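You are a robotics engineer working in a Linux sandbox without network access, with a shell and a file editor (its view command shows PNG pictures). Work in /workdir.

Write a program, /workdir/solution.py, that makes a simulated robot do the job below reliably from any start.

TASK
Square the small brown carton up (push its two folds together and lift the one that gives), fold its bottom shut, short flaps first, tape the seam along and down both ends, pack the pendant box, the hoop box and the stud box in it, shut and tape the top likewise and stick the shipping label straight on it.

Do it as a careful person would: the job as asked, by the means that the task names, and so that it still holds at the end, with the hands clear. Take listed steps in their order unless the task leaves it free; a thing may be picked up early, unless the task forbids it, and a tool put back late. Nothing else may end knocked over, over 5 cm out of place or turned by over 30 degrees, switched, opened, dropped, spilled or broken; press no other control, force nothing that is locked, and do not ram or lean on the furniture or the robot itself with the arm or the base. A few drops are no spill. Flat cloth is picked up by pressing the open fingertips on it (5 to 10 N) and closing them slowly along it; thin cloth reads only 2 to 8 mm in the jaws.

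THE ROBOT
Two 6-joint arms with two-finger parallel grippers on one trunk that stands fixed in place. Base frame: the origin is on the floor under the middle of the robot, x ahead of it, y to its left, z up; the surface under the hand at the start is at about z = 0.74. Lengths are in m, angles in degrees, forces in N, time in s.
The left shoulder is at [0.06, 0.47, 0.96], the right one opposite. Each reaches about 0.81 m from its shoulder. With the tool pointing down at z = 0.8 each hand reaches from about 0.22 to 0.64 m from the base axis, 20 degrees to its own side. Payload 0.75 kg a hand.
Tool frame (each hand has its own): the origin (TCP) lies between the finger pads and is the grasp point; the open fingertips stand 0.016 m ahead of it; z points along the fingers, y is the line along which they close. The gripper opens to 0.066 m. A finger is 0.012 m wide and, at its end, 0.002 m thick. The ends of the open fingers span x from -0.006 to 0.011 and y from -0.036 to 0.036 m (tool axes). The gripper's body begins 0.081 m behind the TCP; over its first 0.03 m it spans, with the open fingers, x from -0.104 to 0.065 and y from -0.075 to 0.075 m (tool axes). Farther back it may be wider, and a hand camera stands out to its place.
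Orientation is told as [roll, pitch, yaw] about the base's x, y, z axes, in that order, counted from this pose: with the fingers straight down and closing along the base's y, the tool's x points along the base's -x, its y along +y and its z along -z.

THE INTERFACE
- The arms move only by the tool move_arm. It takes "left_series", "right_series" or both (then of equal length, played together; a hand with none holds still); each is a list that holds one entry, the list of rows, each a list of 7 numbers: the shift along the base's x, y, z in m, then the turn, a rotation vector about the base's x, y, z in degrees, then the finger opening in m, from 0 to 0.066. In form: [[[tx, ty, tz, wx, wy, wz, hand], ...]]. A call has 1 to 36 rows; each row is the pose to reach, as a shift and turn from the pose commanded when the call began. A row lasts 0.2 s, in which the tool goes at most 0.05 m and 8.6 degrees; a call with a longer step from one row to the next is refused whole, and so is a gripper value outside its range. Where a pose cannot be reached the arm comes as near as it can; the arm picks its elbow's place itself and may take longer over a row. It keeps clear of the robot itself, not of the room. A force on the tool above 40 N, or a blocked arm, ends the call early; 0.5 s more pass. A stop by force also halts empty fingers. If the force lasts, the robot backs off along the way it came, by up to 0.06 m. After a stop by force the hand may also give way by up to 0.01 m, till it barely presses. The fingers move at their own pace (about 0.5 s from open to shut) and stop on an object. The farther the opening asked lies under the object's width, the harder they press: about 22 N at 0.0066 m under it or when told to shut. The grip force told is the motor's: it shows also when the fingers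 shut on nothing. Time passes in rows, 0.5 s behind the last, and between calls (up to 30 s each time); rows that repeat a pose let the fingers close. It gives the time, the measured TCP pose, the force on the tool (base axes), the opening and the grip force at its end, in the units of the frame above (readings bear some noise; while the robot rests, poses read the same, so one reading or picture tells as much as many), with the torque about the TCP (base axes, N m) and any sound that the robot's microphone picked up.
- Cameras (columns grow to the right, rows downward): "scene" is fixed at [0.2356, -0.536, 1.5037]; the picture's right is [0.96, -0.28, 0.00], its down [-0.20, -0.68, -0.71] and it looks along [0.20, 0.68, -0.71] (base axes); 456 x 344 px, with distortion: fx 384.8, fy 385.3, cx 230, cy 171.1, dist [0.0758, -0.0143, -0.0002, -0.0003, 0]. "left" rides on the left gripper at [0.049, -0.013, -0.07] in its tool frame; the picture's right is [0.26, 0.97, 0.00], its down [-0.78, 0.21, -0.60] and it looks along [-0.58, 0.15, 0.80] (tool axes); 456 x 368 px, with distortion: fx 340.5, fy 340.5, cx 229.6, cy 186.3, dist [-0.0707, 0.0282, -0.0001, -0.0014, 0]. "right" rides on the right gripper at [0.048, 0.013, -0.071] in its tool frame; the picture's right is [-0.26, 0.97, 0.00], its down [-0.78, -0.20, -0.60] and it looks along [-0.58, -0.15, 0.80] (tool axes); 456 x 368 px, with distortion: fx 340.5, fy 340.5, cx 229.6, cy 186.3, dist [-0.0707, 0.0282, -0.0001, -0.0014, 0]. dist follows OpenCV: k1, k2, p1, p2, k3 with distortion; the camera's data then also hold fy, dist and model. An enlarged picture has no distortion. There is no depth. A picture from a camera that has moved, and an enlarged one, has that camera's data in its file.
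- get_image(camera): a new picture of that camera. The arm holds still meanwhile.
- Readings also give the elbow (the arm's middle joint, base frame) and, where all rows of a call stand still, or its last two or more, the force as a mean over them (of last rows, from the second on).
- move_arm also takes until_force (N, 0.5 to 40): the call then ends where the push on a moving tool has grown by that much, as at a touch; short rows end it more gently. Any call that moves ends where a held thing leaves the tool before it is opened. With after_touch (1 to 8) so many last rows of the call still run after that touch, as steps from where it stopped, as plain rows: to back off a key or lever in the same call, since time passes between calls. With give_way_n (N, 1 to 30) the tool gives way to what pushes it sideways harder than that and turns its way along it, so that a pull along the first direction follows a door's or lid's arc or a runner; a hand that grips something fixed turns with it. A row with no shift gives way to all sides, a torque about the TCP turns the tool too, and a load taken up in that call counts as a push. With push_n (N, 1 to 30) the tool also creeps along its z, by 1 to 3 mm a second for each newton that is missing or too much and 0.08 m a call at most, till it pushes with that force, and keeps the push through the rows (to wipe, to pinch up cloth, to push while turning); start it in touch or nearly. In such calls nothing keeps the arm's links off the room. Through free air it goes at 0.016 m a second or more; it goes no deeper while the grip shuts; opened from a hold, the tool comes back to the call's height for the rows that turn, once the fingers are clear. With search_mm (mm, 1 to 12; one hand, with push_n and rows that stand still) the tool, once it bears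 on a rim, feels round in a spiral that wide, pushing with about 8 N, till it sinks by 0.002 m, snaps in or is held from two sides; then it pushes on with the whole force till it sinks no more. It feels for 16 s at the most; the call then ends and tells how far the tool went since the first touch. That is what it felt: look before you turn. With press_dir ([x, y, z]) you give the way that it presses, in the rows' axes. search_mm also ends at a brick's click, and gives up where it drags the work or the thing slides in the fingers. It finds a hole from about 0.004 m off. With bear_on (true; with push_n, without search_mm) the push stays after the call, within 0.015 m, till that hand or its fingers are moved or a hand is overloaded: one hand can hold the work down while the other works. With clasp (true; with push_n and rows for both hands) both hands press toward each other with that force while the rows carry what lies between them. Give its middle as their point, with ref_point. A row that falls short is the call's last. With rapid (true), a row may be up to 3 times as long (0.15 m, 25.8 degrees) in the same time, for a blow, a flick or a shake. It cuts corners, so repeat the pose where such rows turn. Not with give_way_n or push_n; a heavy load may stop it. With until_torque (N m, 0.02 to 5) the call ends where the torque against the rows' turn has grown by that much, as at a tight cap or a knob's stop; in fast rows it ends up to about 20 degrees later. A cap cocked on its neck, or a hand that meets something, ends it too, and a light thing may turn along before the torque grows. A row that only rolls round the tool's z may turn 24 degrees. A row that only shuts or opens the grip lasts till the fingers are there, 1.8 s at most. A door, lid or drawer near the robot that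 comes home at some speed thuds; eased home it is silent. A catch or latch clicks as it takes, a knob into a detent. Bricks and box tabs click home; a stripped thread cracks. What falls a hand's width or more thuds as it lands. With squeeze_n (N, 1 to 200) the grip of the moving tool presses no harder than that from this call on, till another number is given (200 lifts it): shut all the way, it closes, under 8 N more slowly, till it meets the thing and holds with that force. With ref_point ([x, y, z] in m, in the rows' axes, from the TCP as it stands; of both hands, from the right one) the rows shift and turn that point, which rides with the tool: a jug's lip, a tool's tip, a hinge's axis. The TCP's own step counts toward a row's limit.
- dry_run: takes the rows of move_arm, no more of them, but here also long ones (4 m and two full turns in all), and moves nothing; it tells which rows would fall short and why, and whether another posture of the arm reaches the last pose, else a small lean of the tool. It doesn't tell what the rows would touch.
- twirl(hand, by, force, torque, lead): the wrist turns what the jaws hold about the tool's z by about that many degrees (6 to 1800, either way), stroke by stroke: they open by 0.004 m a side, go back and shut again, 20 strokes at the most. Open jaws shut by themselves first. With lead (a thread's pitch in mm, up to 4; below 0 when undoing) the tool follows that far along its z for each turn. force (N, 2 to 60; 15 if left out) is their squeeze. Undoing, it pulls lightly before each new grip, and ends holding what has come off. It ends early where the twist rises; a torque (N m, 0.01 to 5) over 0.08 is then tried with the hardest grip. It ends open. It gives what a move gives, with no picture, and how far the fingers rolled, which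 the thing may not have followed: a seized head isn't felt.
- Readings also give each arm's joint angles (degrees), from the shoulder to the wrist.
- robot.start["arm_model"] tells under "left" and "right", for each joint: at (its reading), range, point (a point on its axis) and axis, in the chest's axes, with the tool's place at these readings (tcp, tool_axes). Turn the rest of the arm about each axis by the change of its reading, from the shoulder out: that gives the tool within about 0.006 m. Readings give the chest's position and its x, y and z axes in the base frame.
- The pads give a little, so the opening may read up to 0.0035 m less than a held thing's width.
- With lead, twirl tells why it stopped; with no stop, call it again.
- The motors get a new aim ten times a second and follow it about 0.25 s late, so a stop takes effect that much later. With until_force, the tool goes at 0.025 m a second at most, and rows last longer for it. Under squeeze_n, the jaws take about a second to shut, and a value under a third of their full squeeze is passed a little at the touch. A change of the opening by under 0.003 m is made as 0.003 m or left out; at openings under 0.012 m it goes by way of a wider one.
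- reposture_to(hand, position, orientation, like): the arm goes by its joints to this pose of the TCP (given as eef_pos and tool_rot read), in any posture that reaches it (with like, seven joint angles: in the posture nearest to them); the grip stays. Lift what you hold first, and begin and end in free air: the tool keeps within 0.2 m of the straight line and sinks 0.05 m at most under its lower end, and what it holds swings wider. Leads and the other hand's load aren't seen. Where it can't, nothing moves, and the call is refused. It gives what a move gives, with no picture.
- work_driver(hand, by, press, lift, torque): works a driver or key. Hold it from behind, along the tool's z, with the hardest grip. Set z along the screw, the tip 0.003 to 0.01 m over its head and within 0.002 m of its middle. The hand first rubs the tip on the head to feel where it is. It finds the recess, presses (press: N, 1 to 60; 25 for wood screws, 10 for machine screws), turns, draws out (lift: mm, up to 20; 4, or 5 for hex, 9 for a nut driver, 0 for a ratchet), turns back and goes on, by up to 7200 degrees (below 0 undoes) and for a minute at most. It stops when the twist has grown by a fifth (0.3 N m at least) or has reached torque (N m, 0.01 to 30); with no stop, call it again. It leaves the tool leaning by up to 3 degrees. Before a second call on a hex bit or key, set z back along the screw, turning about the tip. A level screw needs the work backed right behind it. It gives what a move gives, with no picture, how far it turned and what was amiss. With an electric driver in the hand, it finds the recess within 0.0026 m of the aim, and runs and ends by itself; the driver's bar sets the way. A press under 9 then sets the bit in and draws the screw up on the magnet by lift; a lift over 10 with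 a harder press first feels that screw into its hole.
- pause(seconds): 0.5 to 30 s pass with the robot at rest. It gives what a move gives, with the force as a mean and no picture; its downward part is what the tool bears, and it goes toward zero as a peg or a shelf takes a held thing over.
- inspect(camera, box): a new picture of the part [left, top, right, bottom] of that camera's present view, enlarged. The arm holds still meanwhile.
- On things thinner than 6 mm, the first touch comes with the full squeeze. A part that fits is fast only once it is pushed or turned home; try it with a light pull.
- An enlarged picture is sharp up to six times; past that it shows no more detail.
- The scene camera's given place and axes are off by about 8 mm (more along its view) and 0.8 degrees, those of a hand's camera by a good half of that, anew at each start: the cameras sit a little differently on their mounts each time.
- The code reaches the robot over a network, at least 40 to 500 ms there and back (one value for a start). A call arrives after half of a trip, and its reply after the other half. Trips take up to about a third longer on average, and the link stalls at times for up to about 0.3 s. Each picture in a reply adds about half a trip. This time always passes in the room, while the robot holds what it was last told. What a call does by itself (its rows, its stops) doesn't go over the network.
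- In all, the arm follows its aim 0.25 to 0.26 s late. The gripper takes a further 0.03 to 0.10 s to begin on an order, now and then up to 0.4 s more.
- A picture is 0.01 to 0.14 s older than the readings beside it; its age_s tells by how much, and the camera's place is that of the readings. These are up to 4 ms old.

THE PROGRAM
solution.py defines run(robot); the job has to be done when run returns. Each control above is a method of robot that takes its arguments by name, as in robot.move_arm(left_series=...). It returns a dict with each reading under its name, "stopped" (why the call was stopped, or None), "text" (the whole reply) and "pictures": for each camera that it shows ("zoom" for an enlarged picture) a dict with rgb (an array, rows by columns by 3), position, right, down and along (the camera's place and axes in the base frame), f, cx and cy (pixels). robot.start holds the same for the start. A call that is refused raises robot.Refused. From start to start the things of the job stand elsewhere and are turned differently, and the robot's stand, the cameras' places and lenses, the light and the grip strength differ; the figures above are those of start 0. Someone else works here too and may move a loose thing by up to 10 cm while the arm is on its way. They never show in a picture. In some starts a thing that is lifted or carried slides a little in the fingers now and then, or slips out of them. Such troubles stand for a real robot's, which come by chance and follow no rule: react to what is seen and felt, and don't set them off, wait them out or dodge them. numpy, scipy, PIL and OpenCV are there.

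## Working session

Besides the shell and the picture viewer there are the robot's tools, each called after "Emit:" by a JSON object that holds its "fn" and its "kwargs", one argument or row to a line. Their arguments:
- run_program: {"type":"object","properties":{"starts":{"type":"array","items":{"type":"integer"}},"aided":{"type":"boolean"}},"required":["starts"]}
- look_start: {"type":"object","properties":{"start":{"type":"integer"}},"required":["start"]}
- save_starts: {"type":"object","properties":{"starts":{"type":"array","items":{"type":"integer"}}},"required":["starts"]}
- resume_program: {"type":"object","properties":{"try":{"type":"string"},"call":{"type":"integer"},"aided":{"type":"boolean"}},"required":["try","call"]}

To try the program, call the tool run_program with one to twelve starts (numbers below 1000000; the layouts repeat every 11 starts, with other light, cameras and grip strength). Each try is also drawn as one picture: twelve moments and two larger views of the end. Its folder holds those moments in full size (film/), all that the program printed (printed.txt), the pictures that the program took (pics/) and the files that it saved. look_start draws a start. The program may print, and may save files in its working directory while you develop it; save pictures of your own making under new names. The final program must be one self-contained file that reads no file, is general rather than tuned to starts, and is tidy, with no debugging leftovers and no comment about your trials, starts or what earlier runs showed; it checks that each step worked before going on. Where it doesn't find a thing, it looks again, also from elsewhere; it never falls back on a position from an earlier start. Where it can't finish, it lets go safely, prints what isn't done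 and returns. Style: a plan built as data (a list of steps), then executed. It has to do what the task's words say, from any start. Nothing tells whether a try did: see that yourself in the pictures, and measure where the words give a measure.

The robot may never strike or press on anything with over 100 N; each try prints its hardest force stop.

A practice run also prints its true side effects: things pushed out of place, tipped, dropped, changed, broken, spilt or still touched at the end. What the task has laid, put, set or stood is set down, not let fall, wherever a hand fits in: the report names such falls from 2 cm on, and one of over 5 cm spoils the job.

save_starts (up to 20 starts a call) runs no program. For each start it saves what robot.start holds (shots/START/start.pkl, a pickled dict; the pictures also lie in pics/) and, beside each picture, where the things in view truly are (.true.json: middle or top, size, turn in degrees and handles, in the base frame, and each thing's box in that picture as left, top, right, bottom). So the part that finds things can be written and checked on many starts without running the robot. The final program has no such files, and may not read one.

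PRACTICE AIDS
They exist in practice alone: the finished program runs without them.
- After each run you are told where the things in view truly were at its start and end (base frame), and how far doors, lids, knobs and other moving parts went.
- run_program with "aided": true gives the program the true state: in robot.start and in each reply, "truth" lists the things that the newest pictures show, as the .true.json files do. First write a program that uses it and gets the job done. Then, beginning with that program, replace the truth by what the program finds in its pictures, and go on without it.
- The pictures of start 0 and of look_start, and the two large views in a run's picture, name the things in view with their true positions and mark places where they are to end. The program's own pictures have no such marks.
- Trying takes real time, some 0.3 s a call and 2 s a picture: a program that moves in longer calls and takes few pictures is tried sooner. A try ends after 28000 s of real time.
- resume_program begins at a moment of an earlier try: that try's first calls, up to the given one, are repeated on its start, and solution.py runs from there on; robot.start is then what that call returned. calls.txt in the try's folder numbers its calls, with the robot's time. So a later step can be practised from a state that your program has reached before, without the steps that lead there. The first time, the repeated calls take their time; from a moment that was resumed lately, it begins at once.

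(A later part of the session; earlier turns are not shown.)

```bash
cd /workdir && cat src/e_job.py src/f_boxes.py src/g_erect.py
```

```text
# ---------------------------------------------------------------- looking and reaching

PARK = {'left': np.array([0.0, -40, 135, 0, 75, 0]), 'right': np.array([-50.0, -40, 135, 0, 75, 0])}
# Postures from which the hand cameras see the table from many sides.
LOOKS = np.array([[82, -10, 138, -85, 57, -25], [28, 17, 82, 7, 76, -80], [25, 4, 96, 9, 57, -117],
                  [6, 17, 97, -108, -88, -146], [6, -2, 140, 101, 69, 16], [87, 28, 80, 110, -64, 41],
                  [86, 43, 61, 108, -93, 87], [85, -9, 139, 89, -64, 149], [51, 46, 37, 8, 86, 122],
                  [59, 36, 58, -3, 81, 78]], float)
SIGHT = unit([-0.43, 0, 0.89])      # the way in which a hand camera looks past the fingers


class Bench:
    """Knows where the things are, and gets the hands to them."""

    def __init__(self, robot):
        self.bot = Bot(robot)
        self.left, self.right = self.hands = self.bot.hands
        self.eyes = Eyes(self.bot)
        self.boxes = {name: Box(name) for name in BOX_HUES}
        self.label, self.gun, self.blank, self.carton = Label('label'), Gun('tape gun'), Blank('carton'), Carton('carton')

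    def park(self, *hands):
        for hand in hands or self.hands:
            if abs(hand.q - PARK[hand.side]).max() > 3:
                self.bot.move_joints(hand, PARK[hand.side])

    def survey(self):
        """Looks at the table from many sides, which tells the errors of joints and cameras, and finds all things."""
        blocks = self.bot.blocks
        blocks.update(things=Block((0.6, 0), (0.9, 1.4), TABLE + 0.11), back=Block((0.85, 0), (0.56, 1.4), 1.1))
        for hand in self.hands:
            self.bot.hop(hand, hand.q - [0, 2, 0, 0, 0, 0])
        self.park()
        views = [self.eyes.zoom(np.array([x, y, LID]), 0.17) for x, y in ((.42, -.1), (.42, .15), (.42, .4), (.62, .2))]
        views = [view for view in views if view]
        for hand in self.hands:
            for q in LOOKS:
                self.bot.move_joints(hand, q)
                views.append(self.eyes.look(hand))
            self.park(hand)
        self.eyes.calibrate(views)
        things = [*self.boxes.values(), self.label, self.gun, self.blank]
        doubtful = [thing for thing in things if not thing.update(views, near=False) or thing.quality < thing.sure - 0.1]
        if doubtful:
            views += self.scan()
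        for thing in things:
            if thing in doubtful and not thing.update(views, near=False):
                raise Failed(f'the {thing.name} is not to be seen')
            self.note(thing)
        wood = likeness(views, GRID + TABLE * UP, WOOD, True)
        self.edge = table_edge(wood)
        del blocks['things'], blocks['back']
        blocks['leaflet'] = Block((bare_up_to(wood, 0.5, 0.25, 0.38) + 0.25, 0.275), (0.4, 0.35), 1.1)
        blocks['display'] = Block((bare_up_to(wood, 0.4, -0.65, -0.3) + 0.2, -0.65), (0.4, 0.6), 1.1)
        blocks['wall'] = Block((0.5, self.gun.values[1] + 0.35), (1, 0.4), 1.6)

    def note(self, thing):
        """Has the arms keep clear of a thing."""
        along, yaw = thing.axes[:, 0], thing.values[2]
        if isinstance(thing, Box):
            block = Block(thing.centre, BOX[:2], LID, yaw)
        elif thing is self.label:
            block = Block(thing.centre + 0.026 * along, (0.142, 0.12), LABEL_LEVEL, yaw)
        elif thing is self.gun:
            middles = thing.centre + np.array([(-0.12, -0.027, 0), (0, 0, 0), (0.08, -0.04, 0)]) @ thing.axes.T
            block = Block(middles, [(0.14, 0.03), (0.112, 0.112), (0.1, 0.08)], thing.level - np.array([0.01, 0, 0]), yaw)
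        elif thing is self.blank:
            run, rise = 2 * HALF_WIDE * toward(thing.values[3])[:2]
            block = Block(thing.centre + run / 2 * along, (0.21 + abs(run), 0.24), TABLE + 2 * CARD + rise, yaw)
        else:
            block = Block(thing.centre, (0.208, 0.158), thing.level + 0.008 + FLAP * cos(thing.folds.min()), yaw)
        self.bot.blocks[thing.name] = block

    def glance(self, thing):
        """Pictures of a thing from all cameras that face it."""
        views = [self.eyes.zoom(thing.centre, thing.radius)]
        for hand in self.hands:
            ray = (thing.centre - hand.pos) @ hand.rot - LENS * [1, hand.sign, 1]
            if 0.1 < norm(ray) < 0.6 and unit(ray) @ (LENS_AXES[:, 2] * [1, hand.sign, 1]) > cos(28):
                views.append(self.eyes.look(hand))
        views = [view for view in views if view]
        for view, hand in itertools.product(views, self.hands):
            middles, radii = hand.balls(hand.q_read + hand.offset)
            view.cover(middles[0, len(GRIPPER):-6], radii[len(GRIPPER):-6])
        return views

    def peer(self, hand, point, aside=0):
        """Holds a hand's camera over a place, if it can."""
        course = heading(point - hand.shoulder)
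        for lean, distance, swing in itertools.product((0, 15, -15, 30), (0.28, 0.22), (aside, aside / 2, -20, 20)):
            axes = tilt(course + swing, lean)
            pose = point - axes @ (distance * SIGHT + LENS), axes, OPEN
            q = self.bot.posture_for(hand, [pose], margin=0.03)
            if q is not None and self.bot.apart(hand, q)[0] > 0.05:
                self.bot.travel(hand, [pose])
                return True
        return False

    def overview(self, thing):
        """Pictures of a thing with no arm over it: from the scene camera, and from a hand if the arms hide it from that."""
        views = self.glance(thing)
        points = corners_of(thing.shape(thing.values))
        if not any((view.shows(view.project(points)) & ~view.at(view.arms, view.project(points))).mean() > 0.7 for view in views):
            for hand in self.hands:
                if self.peer(hand, thing.centre):
                    views.append(self.eyes.look(hand))
                    self.park(hand)
        return views

    def scan(self):
        """Pictures of the whole table from above."""
        views = []
        for hand in self.hands:
            for x, y in ((0.4, 0.6), (0.4, 0.4), (0.35, 0.15), (0.5, 0.1)):
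                if self.peer(hand, np.array([x, hand.sign * y, LID]), -20):
                    views.append(self.eyes.look(hand))
            self.park(hand)
        return views

    def seek(self, thing, free=None):
        """Looks for a thing from elsewhere, with the hands that are free."""
        free, views = self.hands if free is None else free, []
        for aside in (0, 40, -40) if free else ():
            self.park(*free)
            views += [self.eyes.zoom(thing.centre, thing.radius + 0.1)] * (aside == 0)
            for hand in free:
                if self.peer(hand, thing.centre, aside):
                    views.append(self.eyes.look(hand))
                    self.park(hand)
            if thing.update([view for view in views if view]):
                return
        if len(free) < 2 or not thing.update([view for view in views if view] + self.scan(), near=False):
            raise Failed(f'the {thing.name} is not to be seen')

    def find(self, thing, free=None):
        """Looks where a thing is now."""
        if not thing.update(self.glance(thing)):
            self.seek(thing, free)
        self.note(thing)

    def choose(self, route, options, ignore=()):
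        """The first option, a hand and what else a route takes, with which that hand can go the route."""
        return next((option for option in options if self.bot.posture_for(option[0], route(*option), ignore) is not None), None)

    def line_up(self, thing, go, free=None):
        """Has go() bring the hands near a thing, and again till they are near where it is seen from there."""
        sought = False
        for _ in range(4):
            go()
            before = thing.values
            if thing.update(self.glance(thing)) or sought:
                self.note(thing)
                if norm(thing.values[:2] - before[:2]) < 0.025 and abs(wrap(thing.values[2] - before[2], 180)) < 12:
                    return go()
            else:
                self.seek(thing, free)
                self.note(thing)
                sought = True
        raise Failed(f'the {thing.name} does not stay where it is seen')

    def approach(self, thing, route, options, ignore=(), free=None):
        """Brings a hand to the start of a route at a thing. Gives the hand and the route."""
        def go():
            option = self.choose(route, options, (thing.name, *ignore))
            if option is None:
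                raise Failed(f'no hand gets at the {thing.name}')
            self.bot.travel(option[0], route(*option), (thing.name, *ignore))
            return option[0], route(*option)

        return self.line_up(thing, go, free)

    def drag(self, thing, hands, spot, top, moves):
        """Presses the spread fingertips on a spot of a thing and draws it along the table.
        The moves tell the spot's shift in x and y and the turn, from the start on."""
        def route(hand, lean, way):
            axes = tilt(thing.values[2] + way, lean)
            tip = at_height(thing.centre + thing.axes @ spot, top + 0.003)
            return [by_tip(tip + 0.09 * UP + 0.03 * axes[:, 0], axes, OPEN), by_tip(tip, axes),
                    *[by_tip(tip + at_height(move, 0), spin(move[2]) @ axes) for move in moves]]

        ways, before = (0, 180) if thing is self.blank else (90, -90), thing.centre
        hand, (_, start, *path) = self.approach(thing, route, list(itertools.product(hands, (0, 12, 24), ways)), ['table', *self.boxes])
        if norm(thing.centre - before) > 0.025:
            return
        legs = np.diff([start[0], *[pose[0] for pose in path]], axis=0)
        self.bot.fly(hand, (start[0] + 0.012 * UP,))
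        self.bot.go(hand, start, step=0.006)
        self.bot.go(hand, start, start, start, *path[:-1], (path[-1][0] + 0.004 * unit(legs[-1]), path[-1][1]),
                    step=max(0.012, norm(legs).sum() / 26), push_n=7)
        self.bot.shift(hand, 0.05 * UP, step=0.02)
        self.bot.hop(hand, hand.q - [0, 4, 0, 0, 0, 0])
        shift = at_height(moves[-1], 0) + (np.eye(3) - spin(moves[-1][2])) @ thing.axes @ spot
        thing.values = thing.values + np.r_[shift[:2], moves[-1][2], np.zeros(len(thing.values) - 3)]
        self.note(thing)


# ---------------------------------------------------------------- the boxes

BOX_GRIP = LID - 0.002      # the TCP's height on a box


class Boxes(Bench):
    def holds_box(self, hand):
        return BOX[1] - 0.008 < hand.width < BOX[1] + 0.005

    def take_box(self, hand, pose):
        self.bot.fly(hand, (pose[0] + 0.028 * UP,), step=0.02)
        self.bot.settle({hand: hand.p})
        self.bot.go(hand, pose, step=0.008)
        self.bot.grip(hand, 0)

    def move_box(self, box, goal, via):
        """Carries a box low over the table and sets it down lengthwise to the robot's side."""
        def route(hand, way, lean, roll, end):
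            axes = tilt(box.values[2] + way, lean, roll)
            grip, low = at_height(box.centre, BOX_GRIP), BOX_GRIP + 0.019
            return [(grip + 0.08 * UP + 0.04 * axes[:, 0], axes, OPEN), (grip, axes), (at_height(grip, low), axes),
                    (at_height(via, low), tilt(end, lean, roll)), (at_height(goal, low),), (at_height(goal, BOX_GRIP),)]

        def options(hand):
            return [(hand, way, lean, roll, end) for lean in (0, 15, 28) for roll in (0, 180) for way in (0, 180)
                    for end in (90, -90)]

        ignore = (*self.boxes, 'label', 'carton')
        for _ in range(6):
            if norm(box.centre - at_height(goal, LID)) < 0.02 and abs(wrap(box.values[2] - 90, 180)) < 15:
                return
            beside = box.centre + np.outer([-0.055, 0.055], box.axes[:, 1])
            if self.bot.blocks['label'].distance(beside).min() < 0.005:
                self.drag(box, (self.right, self.left), np.zeros(3), LID, [-0.06 * self.label.axes[:, 0]])
                continue
            hand, stop = self.right, goal
            if self.choose(route, options(hand), ignore) is None:
                self.park(self.right)
                hand, stop, kept = self.left, np.array([self.edge + 0.12, 0]), (goal, via)
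                goal = via = stop
            _, poses = self.approach(box, route, options(hand), ignore)
            self.take_box(hand, poses[1])
            try:
                height = hand.pos[2]
                if self.holds_box(hand):
                    self.bot.fly(hand, *poses[2:5], step=0.025)
                    self.bot.go(hand, (at_height(hand.p, height + 0.001),), step=0.005)
                    box.values = np.r_[stop, 90]
            except Failed:
                box.values = np.r_[hand.pos[:2], heading(hand.rot[:, 1]) - 90]
            self.bot.grip(hand, OPEN)
            self.bot.fly(hand, (hand.p + 0.08 * UP,))
            self.find(box)
            if hand is self.left:
                goal, via = kept
                self.park(hand)
        raise Failed(f'the {box.name} does not get out of the way')

    def clear_boxes(self):
        """Lines the boxes up at the right, to make room for the carton."""
        x = max(self.edge + 0.075, 0.29)
        via = np.array([x, -0.3])
        for y, box in zip((-0.6, -0.49, -0.38), sorted(self.boxes.values(), key=lambda box: norm(box.values[:2] - via))):
            self.move_box(box, np.array([x, y]), via)
        self.park()


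# ---------------------------------------------------------------- squaring the carton up

SPOT = 0.03 * X     # where the flat carton is pressed to slide it


class Erecting(Bench):
    def slide_route(self, start, goal):
        """Places (x, y and yaw) by way of which the flat carton slides past the other things. It only turns while it slides."""
        outline = np.array([(x, y, 0) for x in np.linspace(-0.104, 0.254, 10) for y in np.linspace(-0.122, 0.122, 7)]) - SPOT
        blocks = [block for name, block in self.bot.blocks.items() if name not in ('table', 'stand', 'carton')]

        def score(corners):
            path, legs = np.linspace(corners[:-1], corners[1:], 6)[1:].reshape(-1, 3), np.diff(corners, axis=0)
            points = np.array([at_height(place, TABLE) + outline @ spin(place[2]).T for place in path])
            room = np.min([block.distance(points) for block in blocks], (0, 2))
            amiss = np.r_[0.012 - room, self.edge + 0.06 - points[..., 0].mean(1), norm(path[:, :2] - self.left.shoulder[:2]) - 0.58,
                          0.22 * np.radians(abs(legs[:, 2])) - norm(legs[:, :2])]
            return -amiss.clip(0).sum() - norm(legs * [1, 1, 0.002]).sum() / 20

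        chance, best = np.random.default_rng(0), np.linspace(start, goal, 5)
        result = score(best)
        for _ in range(1200):
            trial = best.copy()
            trial[chance.integers(1, 4)] += chance.normal(0, 1, 3) * [0.03, 0.03, 8] * chance.choice([0.2, 1, 2])
            result, best = max((result, best), (score(trial), trial), key=lambda pair: pair[0])
        return best[1:]

    def slide_blank(self):
        """Draws the flat carton to where both hands reach its folds."""
        blank = self.blank
        place = np.array([min(np.clip(self.edge + 0.115, 0.31, 0.35), self.label.tip[0] - 0.135), 0.01, -90])
        for slack in (1, 1, 1, 1.3, 1.6, 2):
            start = np.r_[(blank.centre + blank.axes @ SPOT)[:2], place[2] + wrap(blank.values[2] - place[2])]
            if np.all(abs(start - place) < slack * np.array([0.012, 0.02, 5])):
                return
            self.drag(blank, [self.left], SPOT, TABLE + 0.01, self.slide_route(start, place) - start)
            self.peer(self.left, blank.centre + 0.05 * blank.axes[:, 0])
            self.find(blank)
        raise Failed('the flat carton does not slide into place')

    def touch_table(self, hand, tip, axes):
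        poses = [by_tip(at_height(tip, TABLE + z), axes, 0) for z in (0.08, 0.03, 0.014)]
        self.bot.travel(hand, poses, ['table', 'carton'])
        self.bot.fly(hand, poses[1])
        self.bot.go(hand, poses[2], step=0.008)
        if not self.bot.touch(hand, -UP, 0.036):
            raise Failed(f'the {hand.side} hand does not feel the table')

    def feel(self, hand, direction, height):
        """Steps along at one height till the hand is held back."""
        for _ in range(14):
            self.bot.shift(hand, 0.005 * direction + 0.7 * (height - hand.pos[2]) * UP)
            if -hand.lag @ direction > 0.005:
                return
        raise Failed('the folds of the carton are not where they were seen')

    def lift_fold(self):
        """Pushes the folds together and lifts the right one, which gives."""
        bot, left, right, blank = self.bot, self.left, self.right, self.blank
        yaw, u = blank.values[2], blank.axes[:, 0]
        self.touch_table(left, blank.centre - 0.12 * u, tilt(yaw, 19, 180))
        self.touch_table(right, blank.centre + 0.27 * u, tilt(yaw + 180, 15))
        height = right.pos[2] + 0.005
        bot.go(right, (at_height(right.p, height),))
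        self.feel(right, -u, height)
        hinge = right.pos + TIP * right.R[:, 2] - 0.015 * u - arc(2, u, 2 * HALF_WIDE)

        def at(rise):
            ease = np.clip((rise - 35) / 30, 0, 1) * (0.009 * u - 0.003 * UP)
            return by_tip(hinge + arc(rise, u, 2 * HALF_WIDE) + ease, tilt(yaw + 180, 15 + rise / 4))

        bot.go(right, *map(at, (10, 20, 30, 40, 50, 60, 70, 77)), step=0.01)
        bot.go(right, *map(at, range(70, 29, -10)), step=0.02)
        bot.fly(right, (right.p + 0.07 * u + 0.02 * UP,))
        blank.values = np.r_[blank.values[:2] - 0.015 * u[:2], yaw, 30]
        self.find(blank, ())

    def overbend(self):
        """Takes the raised fold between the spread fingers and bends it well past square, since it springs back."""
        bot, left, right, blank = self.bot, self.left, self.right, self.blank
        yaw, u = blank.values[2], blank.axes[:, 0]

        def at(rise, up=0.0, lean=20.0):
            axes = tilt(yaw + 180, lean, 90)
            front = axes[:, 1] * -np.sign(axes[:, 1] @ u)
            return by_tip(hinge + arc(rise, u, 2 * HALF_WIDE) + up * UP - OPEN / 2 * front, axes, OPEN)

        hinge = blank.hinge - 0.03 * u + 0.006 * UP
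        start = at(18)
        bot.fly(right, (start[0] + 0.03 * u + 0.07 * UP, *start[1:]), (start[0] + 0.04 * UP,))
        bot.go(right, start, step=0.012)
        self.feel(right, -u, start[0][2])
        hinge = hinge + right.p - start[0]
        bot.go(right, *[at(rise, 0.002) for rise in range(26, 51, 8)], step=0.01)
        heel = left.p + left.R @ [-0.006, 0, TIP]
        bot.go(left, *[by_tip(heel + 0.006 * axes[:, 0], axes) for axes in (tilt(yaw, lean, 180) for lean in (25, 31, 37))], swing=3)
        bot.go(right, at(60, 0.001), at(70, 0, 18), at(80, -0.001, 15), at(87, -0.003, 12), at(90, -0.006, 12), step=0.01)
        bot.shift(left, 0.012 * UP - 0.02 * u, step=0.01)
        bot.fly(left, (left.p - 0.1 * u + 0.04 * UP,), (left.p - 0.15 * u + 0.15 * UP,))
        bot.go(right, *[at(rise, np.interp(rise, [100, 120], [-0.007, 0]), np.interp(rise, [90, 110, 143], [12, 10, 22]))
                        for rise in (100, 110, 120, 130, 137, 143)], step=0.01)
        bot.go(right, *[at(rise, 0.004, 16) for rise in range(132, 91, -10)], step=0.01)
        bot.fly(right, (right.p + 0.04 * u + 0.06 * UP,), (right.p + 0.2 * u + 0.08 * UP,))
        blank.values = np.r_[blank.values[:3], 86]
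        self.note(blank)
        self.find(blank)
```

```bash
cd /workdir && cat src/g_fold.py src/h_move.py
```

```text
# ---------------------------------------------------------------- folding the flaps

# Level fingers bear on a short flap's edge and take it along, then draw back onto its face:
# the tips' way inward and up from the hinge, and the hand's lean.
SHORT_FOLD = [(-0.02, 0.11, 88), (0.015, 0.1, 88), (0.015, 0.078, 88), (0.036, 0.072, 88), (0.054, 0.064, 88), (0.07, 0.051, 88),
              (0.081, 0.036, 86), (0.087, 0.021, 84), (0.08, 0.011, 80), (0.066, 0.002, 72), (0.05, -0.002, 60)]
# A long flap is stiff at first: how far it is folded, and the force on its edge.
LONG_FOLD = [(0, 7), (15, 8), (30, 5), (45, 3), (58, 3), (68, 2), (80, 2), (92, 2), (92, 2)]
# How the flaps rest when they are let go after each part of the folding.
FOLD_STATES = [(0, 0, 0, 0), (54, 54, 2, 0), (85, 85, 30, 0), (88, 88, 52, 0), (88, 88, 52, 34)]


def flank(point, course, lean, opening, back=0.0):
    """The pose that lays the fingers' lower side on a point, so far back from their tips."""
    axes = tilt(course, lean, 180)
    return by_tip(point + (0.006 + 0.123 * back) * axes[:, 0] + back * axes[:, 2], axes, opening)


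class Folding(Bench):
    def on_carton(self, u, n, z):
        """A point given along, across and above the middle of the carton's rim."""
        return self.carton.centre + self.carton.axes @ [u, n, z]

    def watch(self, *folds):
        """Looks how the carton has shifted under the hands, which stay where they are.
        The folds are told as they should be, followed by two bounds where they are to be read."""
        carton, views = self.carton, self.glance(self.carton)
        carton.values = np.r_[carton.values[:4], [np.ravel(fold)[0] for fold in folds]]
        carton.update(views, far=False)
        for k, fold in enumerate(folds):
            if np.ndim(fold):
                carton.read_fold(views, k, *fold[1:])
        self.note(carton)

    def see_folds(self):
        """Looks, with the hands out of the way, how far the folding has got."""
        self.park()
        views = self.overview(self.carton)
        self.carton.recognise(views, FOLD_STATES)
        if not self.carton.update(views):
            self.seek(self.carton)
        self.note(self.carton)

    @property
    def short_flaps_caught(self):
        return self.carton.folds[:2].min() > 75 and self.carton.folds[2] > 22

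    @property
    def folded(self):
        return self.short_flaps_caught and self.carton.folds[3] > 18

    def at_short_flap(self, hand, inward, up, lean):
        course = self.carton.values[2] + 90 - 90 * hand.sign
        return flank(self.on_carton(hand.sign * (inward - HALF_LONG - CARD / 2), 0, up), course, lean, 0.04)

    def fold_short_flaps(self):
        """Presses both short flaps down at once, so that their pushes cancel."""
        def go():
            paths = {hand: [self.at_short_flap(hand, *stop) for stop in SHORT_FOLD] for hand in self.hands}
            for hand, path in paths.items():
                self.bot.travel(hand, path, ['carton', 'label'])
            return paths

        if self.short_flaps_caught:
            return
        paths = self.line_up(self.carton, go)
        self.bot.play({hand: path[:2] for hand, path in paths.items()}, free=True, step=0.012)
        for part in (slice(2, 8), slice(8, None)):
            self.bot.play({hand: path[part] for hand, path in paths.items()}, step=0.006, swing=3)
            self.bot.settle({hand: path[part][-1][0] for hand, path in paths.items()})

    def hold_short_flaps(self):
        """The left hand takes over both short flaps from above, which frees the right one."""
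        bot, left, right = self.bot, self.left, self.right

        def holding(fold, up=0.0, across=0.048):
            n = self.carton.axes[:, 1]
            return by_tip(self.on_carton(0.067 * (sin(fold) - 1), across, 0.067 * cos(fold) + up + 0.002), frame(0.2 * n - UP, -n), OPEN)

        if self.short_flaps_caught:
            return
        bot.go(left, self.at_short_flap(left, 0.045, 0.025, 66), self.at_short_flap(left, 0.03, 0.05, 70), step=0.012)
        bot.fly(left, self.at_short_flap(left, 0, 0.11, 70))
        self.watch(50, 90, *self.carton.folds[2:])
        path = [holding(50, 0.06, 0.03), holding(50, 0.012), *map(holding, (50, 60, 75, 95))]
        bot.travel(left, path, ['carton'])
        bot.fly(left, path[1])
        bot.settle({left: left.p})
        bot.go(left, *path[2:], step=0.005)
        bot.go(right, self.at_short_flap(right, 0.04, 0.02, 66), self.at_short_flap(right, 0, 0.05, 70), step=0.012)
        bot.fly(right, self.at_short_flap(right, -0.05, 0.09, 75))
        self.watch((93, 45, 100), (93, 45, 100), *self.carton.folds[2:])
        if self.carton.folds[:2].min() < 68:
            raise Failed('a short flap has got away from the fingers')

    def at_near_flap(self, fold, force=0.0, up=0.0, back=0.0):
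        """The right finger's flank on the edge of the near long flap."""
        edge = self.on_carton(0.04, FLAP * sin(fold) - HALF_WIDE - CARD / 2 - back, CARD + FLAP * cos(fold) + up)
        pose = flank(edge, self.carton.values[2] + 120, min(self.lean, np.interp(fold, [50, 92], [88, 64])), 0, 0.018)
        return self.right.pressing(pose, force * (0.25 * self.carton.axes[:, 1] - UP), edge)

    def fold_near_flap(self):
        """Presses the near long flap over the short ones, so that the left hand can leave them."""
        bot, left, right, near = self.bot, self.left, self.right, self.at_near_flap
        held, start = not self.short_flaps_caught, max(self.carton.folds[2], 0)

        def route(_, lean):
            self.lean = lean
            return [near(start, 0, 0.03, 0.04), near(start, 0, 0.015, 0.004), near(start, 0, 0, 0.004),
                    *[near(max(fold, start), force if held else 2) for fold, force in LONG_FOLD]]

        if self.folded:
            return
        path = route(*self.choose(route, [(right, lean) for lean in (88, 82, 76, 70)], ['carton']) or (right, 66))
        bot.travel(right, path, ['carton'])
        bot.fly(right, path[1])
        bot.go(right, *path[2:8], step=0.007)
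        self.watch(92, 92, (52, 0, 75), self.carton.folds[3])
        if self.carton.folds[2] < 30:
            raise Failed('the near long flap is stuck')
        if held:
            bot.fly(left, (left.p + 0.105 * UP - 0.02 * self.carton.axes[:, 1],))
        bot.track(right, route(right, self.lean)[8:], step=0.008, swing=3)
        self.watch(90, 90, 90, 0)

    def fold_far_flap(self):
        """Draws the far long flap in. Let go, the long flaps spring half way up but keep the short ones down."""
        bot, left, right, near = self.bot, self.left, self.right, self.at_near_flap

        def far(fold, off=0.007, up=0.0):
            n, radius = self.carton.axes[:, 1], np.interp(fold, [0, 40], [0.06, 0.055])
            tip = self.on_carton(-0.045, HALF_WIDE + CARD / 2, CARD + up) + arc(90 - fold, -n, radius) + arc(180 - fold, -n, off)
            return by_tip(tip, frame(0.55 * n - UP, -n), OPEN)

        if self.folded:
            return
        bot.travel(left, [far(0, 0.04, 0.04), far(0, 0.04), far(40), far(78)], ['carton'], 0.002)
        bot.fly(left, far(0, 0.04))
        bot.track(left, [far(0, 0.025), far(20, 0.012), far(40), far(60, 0.005), far(78, 0.003)], 0.008, step=0.008)
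        bot.go(left, far(70), far(50), far(35), far(35, 0.01, 0.05), step=0.015)
        bot.go(right, near(70), near(50), near(35), near(35, 0, 0.02), step=0.015)
        bot.fly(right, near(35, 0, 0.05, 0.06))
        self.see_folds()
        if not self.folded:
            raise Failed('the flaps have sprung open again')


# ---------------------------------------------------------------- carrying the carton

LIFT = 0.018    # the carton is carried this far over the table
SQUEEZE = 9     # and clasped with this force


def rolled(place, angle):
    """A stop for the carton on the table, rolled from its side onto its top flaps (90) or its bottom (-90):
    its middle, its axes (along, bottom to top, across) and the hands' lean toward its top."""
    height = (LONG_RIM + (FLAP if angle > 0 else CARD / 2)) * abs(sin(angle)) + (HALF_WIDE + CARD) * cos(angle)
    return at_height(place, TABLE + height), spin(place[2]) @ turn(-angle * X), np.interp(angle, [-90, 0], [-11, 15])


def carried(stops):
    """From the first of the stops to the last, by way of all of them lifted."""
    return [stops[0], *[(middle + LIFT * UP, *rest) for middle, *rest in stops], stops[-1]]


class Carrying(Folding):
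    def at_end(self, hand, stop, gap=HALF_LONG + CARD, offset=0.0, up=0.0, opening=OPEN):
        middle, axes, lean = stop
        tip = middle + axes @ [-hand.sign * gap, 0.014, offset] + up * UP
        return by_tip(tip, axes @ frame([hand.sign * cos(lean), sin(lean), 0], -Y), opening)

    def clasp(self, thing, route, offset=0.0, opening=0.012):
        """Clasps the carton by its ends between the fingertips of both hands, and takes it along a route.
        With the left hand spread and the right one nearly shut, all fingertips bear."""
        def pose(hand, stop, gap, up=0.0, force=0.0):
            at = self.at_end(hand, stop, gap, offset, up, OPEN if hand is self.left else opening)
            return hand.pressing(at, force * hand.sign * stop[1][:, 0], at[0])

        def both(stops, gap, up=0.0, force=0.0, **options):
            self.bot.play({hand: [pose(hand, stop, gap, up, force) for stop in stops] for hand in self.hands}, **options)

        def go():
            stops = route()
            for hand in self.hands:
                self.bot.travel(hand, [pose(hand, stops[0], wall + 0.06, 0.04), *[pose(hand, stop, wall) for stop in stops]],
                                [thing.name, 'label', 'tape gun'], 0.002)
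            return stops

        wall = HALF_LONG + CARD
        first, *stops = self.line_up(thing, go)
        both([first], wall + 0.04, free=True)
        both([first], wall + 0.022, free=True, step=0.01)
        both([first], wall, step=0.008)
        both([first], wall, force=SQUEEZE, step=0.008)
        both(stops[:-1], wall, force=SQUEEZE, step=0.015, swing=5)
        both(stops[-1:], wall, force=SQUEEZE, step=0.004)
        both(stops[-1:], wall, step=0.008)
        both(stops[-1:], wall + 0.02, step=0.008, free=True)
        both(stops[-1:], wall + 0.05, 0.03, step=0.012, free=True)

    def work_place(self):
        """Where both hands reach all flaps and the gun can pass: x, y and yaw."""
        return np.array([max(0.4, self.edge + 0.125), 0.11, -102])

    def stand_up(self):
        """Stands the open carton on its top flaps, with its bottom up."""
        blank, place = self.blank, self.work_place()

        def route():
            middle = blank.centre + CARD * UP + arc(blank.values[3], blank.axes[:, 0], HALF_WIDE)
            start = np.array([max(middle[0], 0.335), place[1], -90])
            return carried([(middle, blank.axes, 15), *[rolled(start + (place - start) * angle / 90, angle) for angle in range(0, 91, 10)]])

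        self.clasp(blank, route, 0.022)
        self.carton.values = np.r_[place, 90, 0, 0, 0, 0]
        self.find(self.carton)

    def turn_over(self):
        """Turns the carton onto its taped bottom. Its open flaps swing away from the robot, short of the label."""
        carton, (near, far) = self.carton, np.minimum(self.label.tip[0] - np.array([0.155, 0.11]), 0.37)

        def place(angle):
            return np.array([np.interp(angle, [-70, -20], [far, near]), 0.09, -94])

        self.clasp(carton, lambda: carried([rolled(carton.values, 90), *[rolled(place(angle), angle) for angle in range(90, -91, -10)]]))
        carton.legs, carton.values = False, np.r_[place(-90), 90, 0, 0, 0, 0]
        self.find(carton)

    def shove(self, place):
        """Carries the carton elsewhere while it stands on its flaps, and slides it there once it stands on its bottom."""
        carton = self.carton

        def route():
            stops = [rolled(values, 90 if carton.legs else -90) for values in (carton.values, place)]
            return carried(stops) if carton.legs else [*stops, stops[-1]]

        self.clasp(carton, route, opening=0.012 if carton.legs else OPEN)
        carton.values = np.r_[place, carton.values[3:]]
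        self.find(carton)

    def keep_at(self, place, leeway):
        for slack in (1, 1, 1.5, 2):
            if np.all(abs(self.carton.values[:3] - place) < slack * np.array(leeway)):
                return
            self.shove(place)
        raise Failed('the carton does not get into place')

    def place_for_folding(self):
        self.see_folds()
        self.keep_at(self.work_place(), [0.02, 0.018, 6])

    def place_for_taping(self):
        self.keep_at(self.work_place(), [0.025, 0.018, 6])

    def place_for_packing(self):
        self.keep_at(np.array([np.clip(self.label.tip[0] - 0.11, self.edge + 0.07, 0.37), -0.02, -90]), [0.02, 0.02, 7])
```

```bash
cd /workdir && cat src/i_tape.py src/j_pack.py src/k_label.py
```

```text
# ---------------------------------------------------------------- taping

PINCH = HANDLE + [0.01, 0, -0.013]      # where the fingertips hold the gun
NOSE = np.array([0.12, -0.06, -0.027])  # the corner on which it pivots as it is lifted
HANG = 50                               # it turns in the fingers till its handle rests on the gripper, at this lean
GUN_GRIPS = list(itertools.product((12, 6, 18), (0, 6, -6, 12, -12)))     # the hand's lean and swing
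GRIP_STIFFNESS = 0.14                   # N m for each degree that the gun bends in the fingers
RADIUS = 0.0125                         # of the roller
WALL = HALF_LONG + CARD + RADIUS
GUN_BALLS = np.array([(0, 0, 0, .06), (.06, -.04, 0, .032), (.105, -.057, -.014, .019), (.105, -.057, .014, .019),
                      *[(x, -.027, 0, .018) for x in (-.08, -.11, -.14, -.172)]])


class Taping(Folding):
    def gun_route(self, values, lean, swing):
        """From above the handle, to the grip, and up with the gun."""
        flat, axes = spin(values[2] + swing), tilt(values[2] + swing, lean, 180)
        nose = at_height(values, GUN_LEVEL) + spin(values[2]) @ PINCH + flat @ (NOSE - PINCH)
        arch = [by_tip(nose + flat @ pitch(rise) @ (PINCH - NOSE), axes) for rise in np.linspace(0, HANG - lean, 4)]
        return [(arch[0][0] + 0.06 * UP, axes, 0.05), *arch, (arch[-1][0] + 0.03 * UP, axes)]

    def holds_gun(self):
        return 0.015 < self.left.width < 0.03

    def take_gun(self):
        bot, left = self.bot, self.left
        _, poses = self.approach(self.gun, lambda _, *grip: self.gun_route(self.gun.values, *grip),
                                 [(left, *grip) for grip in GUN_GRIPS], ['table'])
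        bot.fly(left, (poses[1][0] + 0.03 * UP,), step=0.015)
        bot.settle({left: left.p})
        bot.go(left, poses[1], step=0.008)
        bot.grip(left, 0, squeeze_n=12)
        bot.go(left, *poses[2:], step=0.012)
        bot.grip(left, 0, squeeze_n=200)
        if not self.holds_gun():
            raise Failed('the tape gun is not in the hand')
        del bot.blocks['tape gun']
        self.gun_taken = poses, left.q
        self.hold_gun(PINCH - TIP * tilt(0, HANG, 180)[:, 2], tilt(0, HANG, 180))

    def hold_gun(self, place, axes):
        """Notes the pose of the tool in the axes of the gun."""
        self.gun_grip, self.left.load = (place, axes), np.c_[(GUN_BALLS[:, :3] - place) @ axes, GUN_BALLS[:, 3]]

    def held_gun(self):
        """The hub and the axes of the gun in the hand."""
        axes = self.left.rot @ self.gun_grip[1].T
        return self.left.pos - axes @ self.gun_grip[0], axes

    def sight_gun(self, view, spread):
        """Sees how the gun sits in the fingers. The spread is that of its shift and turn about the grip."""
        left, (hub, axes) = self.left, self.held_gun()

        def pose(values):
            turned = axes @ turn(values[3:])
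            return hub + axes @ (PINCH + values[:3]) - turned @ PINCH, turned

        def shape(values):
            return placed(GUN, *pose(values))

        guesses = np.vstack([np.zeros(6), *[1.4 * sense * np.diag(spread)[[0, 2, 4]] for sense in (1, -1)]])
        fits = [fit([view], shape, fit([view], shape, guess, spread), spread) for guess in guesses]
        hub, axes = pose(max(fits, key=lambda values: agreement([view], shape(values)) - norm(values / spread) / 100))
        self.hold_gun((left.pos - hub) @ axes, axes.T @ left.rot)

    def roller(self):
        """Where the roller is: along the seam, across it and above the top."""
        hub, axes = self.held_gun()
        return (hub + axes @ ROLLER - self.on_carton(0, 0, 1.5 * CARD)) @ self.carton.axes

    def at_roller(self, u, z, lean, inward=0.0, down=0.0):
        """The pose that has the roller so far along the seam and above the top, the handle leaning ahead,
        and the roller pushing toward the left and down with those forces."""
        along = self.carton.axes[:, 0]
        axes = frame(-self.carton.axes[:, 1], sin(lean) * along - cos(lean) * UP)
        roller, force = self.on_carton(u, self.aside, z + 1.5 * CARD), -inward * along - down * UP
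        bend = np.cross(axes @ (ROLLER - PINCH), force) @ axes[:, 2] / GRIP_STIFFNESS
        axes = axes @ spin(bend)
        return self.left.pressing((roller + axes @ (self.gun_grip[0] - ROLLER), axes @ self.gun_grip[1]), force, roller)

    @property
    def tab(self):
        """How far the tape goes down the ends: on the top seam, till it meets that of the bottom."""
        return 0.052 if self.carton.legs else 0.044

    def raise_gun(self):
        """Brings the gun upright to the carton's right end."""
        self.aside = 0
        self.bot.travel(self.left, [self.at_roller(0.14, 0, 10), self.at_roller(0.135, -self.tab, 8)], ['carton'])
        self.sight_gun(self.eyes.look(self.left), [0.008, 0.002, 0.002, 3, 5, 4])
        self.sight_gun(self.eyes.zoom(self.held_gun()[0], 0.16), [0.003, 0.002, 0.005, 2, 2, 1])

    def press_top(self, u, stops):
        """The right finger comes down on the top through stops (across, up and lean) and bears on it beside the seam."""
        bot, right = self.bot, self.right

        def route(hand, swing):
            return [flank(self.on_carton(u, n, z), self.carton.values[2] + 90 + swing, lean, 0) for n, z, lean in (*stops, (0.018, 0.006, 66))]

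        poses = route(*self.choose(route, [(right, swing) for swing in range(10, 41, 5)], ['carton']) or (right, 40))
        bot.travel(right, poses, ['carton'])
        bot.fly(right, poses[1], step=0.015)
        bot.settle({right: right.p})
        bot.go(right, *poses[2:-1], right.pressing(poses[-1], -15 * UP, self.on_carton(u, 0.018, 0.006)), step=0.008, swing=3)
        self.watch(90, 90, (90, 25, 90), (90, 25, 90))
        return poses

    def hold_top(self):
        """A finger lies across both long flaps and holds them shut and the carton in its place."""
        for reach in (0, 0.006, 0.01):
            self.find(self.carton, ())
            poses = self.press_top(0, [(0.035, 0.1, 66), (0.053 + reach, 0.085, 63), (0.053 + reach, 0.06, 63),
                                       (0.034 + reach, 0.04, 68), (0.024, 0.02, 70), (0.02, 0.012, 68)])
            if self.carton.folds[2:].min() > 60:
                return
            self.bot.go(self.right, *poses[-2::-1], step=0.012, swing=3)
            self.carton.values[6:] = 50, 35
        raise Failed('the long flaps do not stay under the finger')

    def let_top_go(self):
        right, axes = self.right, self.right.rot
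        self.bot.go(right, (right.pos + 0.012 * UP, axes),
                    (right.pos + 0.06 * UP - 0.06 * self.carton.axes[:, 1], tilt(heading(axes[:, 2]), 56, 180)), step=0.012, swing=3)

    def roll(self, *stops):
        self.bot.go(self.left, *[self.at_roller(*stop) for stop in stops], step=0.007, swing=2.5)

    def steer(self, across=0.0, gain=0.7):
        """Aims the next moves back at the seam. Tells how far the roller is off."""
        miss = self.roller()[1] - across
        self.aside = np.clip(self.aside - gain * miss, -0.025, 0.025)
        return abs(miss)

    def tape_wall(self, end, lean, start, stop, force):
        """Rolls over an end wall in line with the seam, and again harder unless the tape is heard to come off its roll."""
        for more, across in ((0, 0.002), (1.5, 0.007), (1.5, -0.004), (3, 0.002)):
            for _ in range(3):
                self.roll((end * 0.13, start, lean))
                self.bot.heard = ''
                self.roll((end * WALL, start, lean, end * 3))
                if self.bot.heard or abs(self.roller()[1] - across) < 0.004:
                    break
                self.steer(across, 1)
            self.roll((end * WALL, start, lean, end * (force + more)))
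            self.roll((end * WALL, stop, lean, end * (force + more)))
            if 'rip' in self.bot.heard:
                return force + more
            self.roll((end * 0.135, stop, lean))
        raise Failed('the tape does not stick to the wall')

    def start_tape(self):
        """Sticks the tape's end on the right wall and rolls up over the edge."""
        self.bot.fly(self.left, self.at_roller(0.135, -self.tab, 8), step=0.01)
        self.steer()
        self.tape_wall(1, 8, -self.tab, -0.006, 6.3)
        self.roll((0.112, 0.012, 9, 2), (0.1, 0.022, 10), (0.083, 0.022, 12))
        self.steer()
        self.roll((0.083, RADIUS, 12, 0, 10))
        self.roll((0.075, RADIUS, 14, 0, 10))

    def run_tape(self):
        """Rolls along the seam, and the right hand takes hold again behind the gun."""
        self.let_top_go()
        for u, lean in ((0.04, 18), (-0.01, 24), (-0.07, 38)):
            self.steer()
            self.roll((u, RADIUS, lean, 0, 10))
        self.press_top(0.025, [(0, 0.06, 66), (0.018, 0.025, 66)])

    def end_tape(self):
        """Rolls over the left edge and down the wall, and tilts the blade into the tape."""
        self.steer()
        self.roll((-0.078, RADIUS, 50, 0, 7), (-0.09, RADIUS, 58, 0, 5), (-0.11, 0.003, 61), (-0.122, -0.003, 63))
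        self.steer()
        force = self.tape_wall(-1, 63, -0.008, 0.011 - self.tab, 7.5)
        for lean in (50, 38, 30, 24):
            if not self.bot.heard.endswith('snap'):
                self.roll((-WALL, 0.011 - self.tab, lean, -force))
        if not self.bot.heard.endswith('snap'):
            raise Failed('the tape is not cut')
        self.bot.fly(self.left, self.at_roller(-0.15, -0.03, 42), self.at_roller(-0.19, 0.03, 42), step=0.012)
        self.let_top_go()
        self.park(self.right)

    def lay_gun(self):
        """Lays the gun down where it was, nose first."""
        bot, left, ((above, *arch), posture) = self.bot, self.left, self.gun_taken
        bot.move_joints(left, posture)
        left.load = NOTHING
        bot.go(left, *arch[-2::-1], step=0.008)
        bot.grip(left, 0.05)
        bot.fly(left, above, step=0.015)
        self.park(left)
        self.find(self.gun)


# ---------------------------------------------------------------- packing

FLOOR = 2 * CARD        # of the carton, over the table
PACK_LEAN = 22          # the hand leans so, since its body would else land on the far flap


class Packing(Boxes, Folding):
    def in_carton(self, u, z, bank=0.0, opening=None):
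        """The pose inside the carton, with the hand banked so that its body keeps to the middle."""
        n = self.carton.axes[:, 1]
        return at_height(self.on_carton(u, 0.028, 0), z), turn(-bank * n) @ tilt(heading(n), PACK_LEAN), opening

    def push_box(self, side):
        """Pushes the box beside the fingers against an end wall, by opening them."""
        bot, right, low = self.bot, self.right, LID + FLOOR + 0.003
        bot.fly(right, self.in_carton(0.018 * side, low + 0.034, 3 * side), step=0.008)
        bot.fly(right, self.in_carton(-0.02 * side, low + 0.034, -5 * side, 0.008), step=0.01)
        bot.settle({right: right.p})
        bot.go(right, self.in_carton(-0.022 * side, low, -5 * side), step=0.006)
        bot.go(right, self.in_carton(0, low, 0, OPEN), step=0.002)
        bot.track(right, [self.in_carton(0.01 * side, low, side)] * 2, 0.005, step=0.003)
        bot.go(right, self.in_carton(0, low, 0, 0.05), step=0.005)

    def pack(self, name, side):
        """Sets a box into the carton: at its right end (1), its left end (-1) or between them (0)."""
        bot, right, box, high = self.bot, self.right, self.boxes[name], self.carton.level + FLAP + 0.062

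        def route(hand, way):
            axes, grip = tilt(box.values[2] + way, PACK_LEAN), at_height(box.centre, LID) + 0.008 * toward(box.values[2] + way)
            beside, facing, _ = self.in_carton(0.2, LID + 0.02)
            return [(grip + 0.08 * UP + 0.03 * axes[:, 0], axes, OPEN), (grip, axes), (at_height(grip, LID + 0.06), axes),
                    (at_height(beside, LID + 0.06), facing), (at_height(beside, high),), self.in_carton(0.026 * side, high, 6 * side),
                    self.in_carton(0.026 * side, LID + FLOOR, 6 * side)]

        self.park(self.left)
        self.find(self.carton, [right])
        _, poses = self.approach(box, route, [(right, 0), (right, 180)], [*self.boxes, 'carton'], free=[right])
        self.take_box(right, poses[1])
        low = right.pos[2] + FLOOR + 0.002
        bot.fly(right, *poses[2:4])
        if not self.holds_box(right):
            raise Failed(f'the {name} is not in the hand')
        del bot.blocks[name]
        bot.fly(right, *poses[4:6])
        for z in (high - 0.045, high - 0.075):
            bot.fly(right, self.in_carton(0.026 * side, z, 6 * side), step=0.012)
        bot.track(right, [self.in_carton(0.026 * side, z, 6 * side) for z in (low + 0.06, low + 0.042, low + 0.015, low)], 0.006, step=0.008)
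        bot.grip(right, OPEN if side else 0.062)
        if side:
            self.push_box(side)
        bot.fly(right, self.in_carton(0, low + 0.04), step=0.008)
        bot.fly(right, self.in_carton(0, high), step=0.02)


# ---------------------------------------------------------------- the label

BITE = 0.012            # how far the fingers take the label's free end
LABEL_ASIDE = 0.038     # of its middle from the seam, so that it lies on one flap
PEEL = [(0.008, 0.008), (0, 0.02), (-0.01, 0.04), (-0.03, 0.07)]    # the fingertips' way: inward and up


class Labelling(Carrying):
    def peel_route(self, hand, roll, swing, _):
        along, axes = self.label.axes[:, 0], tilt(self.label.values[2] + swing, 62, roll)
        return [by_tip(self.label.tip + (BITE + inward) * along + up * UP, axes, None if up or inward else 0.024)
                for inward, up in ((-0.06, 0.04), (-0.035, 0), (0, 0), *PEEL)]

    def over_label(self, hand, flap, u, up):
        """A point over the label's place, so far from its middle toward the hand that brings it."""
        return self.on_carton(-hand.sign * u, flap * LABEL_ASIDE, 1.5 * CARD + up)

    def lay_route(self, hand, roll, swing, flap, skew=0.0):
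        """The label hangs from the fingers: its far end lands first, and the rest is laid down about it."""
        back = -hand.sign * toward(self.carton.values[2] - skew)
        return [by_tip(self.over_label(hand, flap, -LABEL[0] / 2, up) + arc(rise, back, LABEL[0] - BITE), tilt(heading(-back) + swing, lean, roll))
                for up, rise, lean in ((0.04, 35, 62), (0.01, 35, 62), (0, 35, 62), (0, 26, 63), (0, 18, 65), (0, 10, 67), (0, 3, 68))]

    def press_pose(self, hand, flap, u, up):
        """The pose of the other hand."""
        return by_tip(self.over_label(hand, flap, u, up), tilt(heading(-hand.sign * self.carton.axes[:, 0]), 35, 180), 0.03)

    def label_way(self):
        """The hand, its roll and the flap with which the label can be brought to the carton as it stands."""
        def works(hand, roll, swing, flap):
            other, way = self.hands[hand is self.left], (hand, roll, swing, flap)
            routes = ((hand, self.peel_route(*way), ['label']), (hand, self.lay_route(*way), ['carton']),
                      (other, [self.press_pose(hand, flap, u, up) for u, up in ((-0.03, 0.06), (-0.03, 0), (0.035, 0))], ['carton']))
            return all(self.bot.posture_for(*route, 0.012) is not None for route in routes)

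        self.note(self.carton)
        ways = [(hand, roll, swing, flap) for swing in (0, 12, -12) for hand in (self.right, self.left) for roll in (90, -90) for flap in (-1, 1)]
        return next((way for way in ways if works(*way)), None)

    def place_for_label(self):
        """Moves the carton, if it stands where the hand must be to take the label."""
        carton, values = self.carton, self.carton.values
        if self.label_way():
            return
        places = [np.array([x, y, -90]) for x in np.arange(max(self.edge + 0.08, 0.31), 0.43, 0.03) for y in np.arange(-0.15, 0.25, 0.03)]
        for place in sorted(places, key=lambda place: norm(place[:2] - values[:2])):
            free = self.bot.blocks['label'].distance(at_height(place, TABLE) + [[0.08, y, 0] for y in (-0.1, 0, 0.1)]).min() > 0.04
            carton.values = np.r_[place, values[3:]]
            if free and self.label_way() and all(self.bot.posture_for(hand, [self.at_end(hand, rolled(place, -90), gap) for gap in (0.16, 0.1)],
                                                                      ['carton']) is not None for hand in self.hands):
                carton.values = values
                self.note(carton)
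                return self.shove(place)
        raise Failed('the label and the carton cannot both be reached')

    def take_label(self):
        """Pinches the label's free end and peels it off its feeder."""
        bot, self.way = self.bot, self.label_way()
        self.park()
        bot.grip(self.way[0], 0.024)
        hand, poses = self.approach(self.label, self.peel_route, [self.way])
        bot.fly(hand, poses[1], step=0.012)
        bot.settle({hand: hand.p})
        bot.track(hand, [(poses[1][0] / 2 + poses[2][0] / 2,), poses[2]], 0.006, step=0.006)
        bot.grip(hand, 0)
        bot.go(hand, *poses[3:], step=0.005)

    def label_skew(self, length):
        """Sees how far from straight the label lies on the carton, over that length. None if it does not show."""
        hand, _, _, flap = self.way
        laid = LaidLabel(np.r_[self.over_label(hand, flap, 0, 0)[:2], self.carton.values[2] + 90 - 90 * hand.sign], length)
        view = self.eyes.zoom(laid.centre, laid.radius)
        if view and laid.update([view], far=False):
            return wrap(laid.values[2] - self.carton.values[2], 180)

    def lay_label(self):
        """Lays the label on a flap, and again if it is not straight."""
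        bot, hand, total = self.bot, self.way[0], 0
        hand.load = np.array([[0, 0, 0.05, 0.03], [0, 0, 0.08, 0.03]])
        _, poses = self.approach(self.carton, self.lay_route, [self.way], free=[self.hands[hand is self.left]])
        hand.load = NOTHING
        for last in (False, False, True):
            bot.fly(hand, poses[1], step=0.01)
            bot.track(hand, poses[1:], 0.006, step=0.005)
            skew = self.label_skew(0.06)
            if last or skew is None or abs(skew) < 2.5:
                return
            bot.go(hand, *poses[-2:0:-1], step=0.006)
            total += skew
            poses = self.lay_route(*self.way, total)

    def stick_label(self):
        """The other hand presses the label on, which also frees it from the fingers."""
        bot, (hand, _, _, flap) = self.bot, self.way
        other = self.hands[hand is self.left]

        def press(u):
            bot.go(other, self.press_pose(hand, flap, u, 0.015), step=0.012)
            bot.go(other, other.pressing(self.press_pose(hand, flap, u, 0), -12 * UP, self.over_label(hand, flap, u, 0)), step=0.005)

        def lift():
            bot.go(other, (other.pos + 0.015 * UP, other.rot), step=0.008)

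        bot.travel(other, [self.press_pose(hand, flap, u, up) for u, up in ((-0.03, 0.06), (-0.03, 0), (0.035, 0))], ['carton'])
        bot.fly(other, self.press_pose(hand, flap, -0.03, 0.02))
        press(-0.03)
        lift()
        press(0.003)
        bot.grip(hand, 0.012)
        back = -hand.sign * self.carton.axes[:, 0]
        bot.shift(hand, 0.05 * back, step=0.004)
        bot.fly(hand, (hand.p + 0.04 * back + 0.04 * UP,))
        for u in (0.02, 0.036, -0.015, -0.038):
            lift()
            press(u)
        lift()
        bot.fly(other, (other.p + 0.05 * UP,))
        self.park()
        self.find(self.carton)
        skew = self.label_skew(LABEL[0])
        if skew is None or abs(skew) > 6:
            raise Failed('the label does not lie straight on the carton')
```

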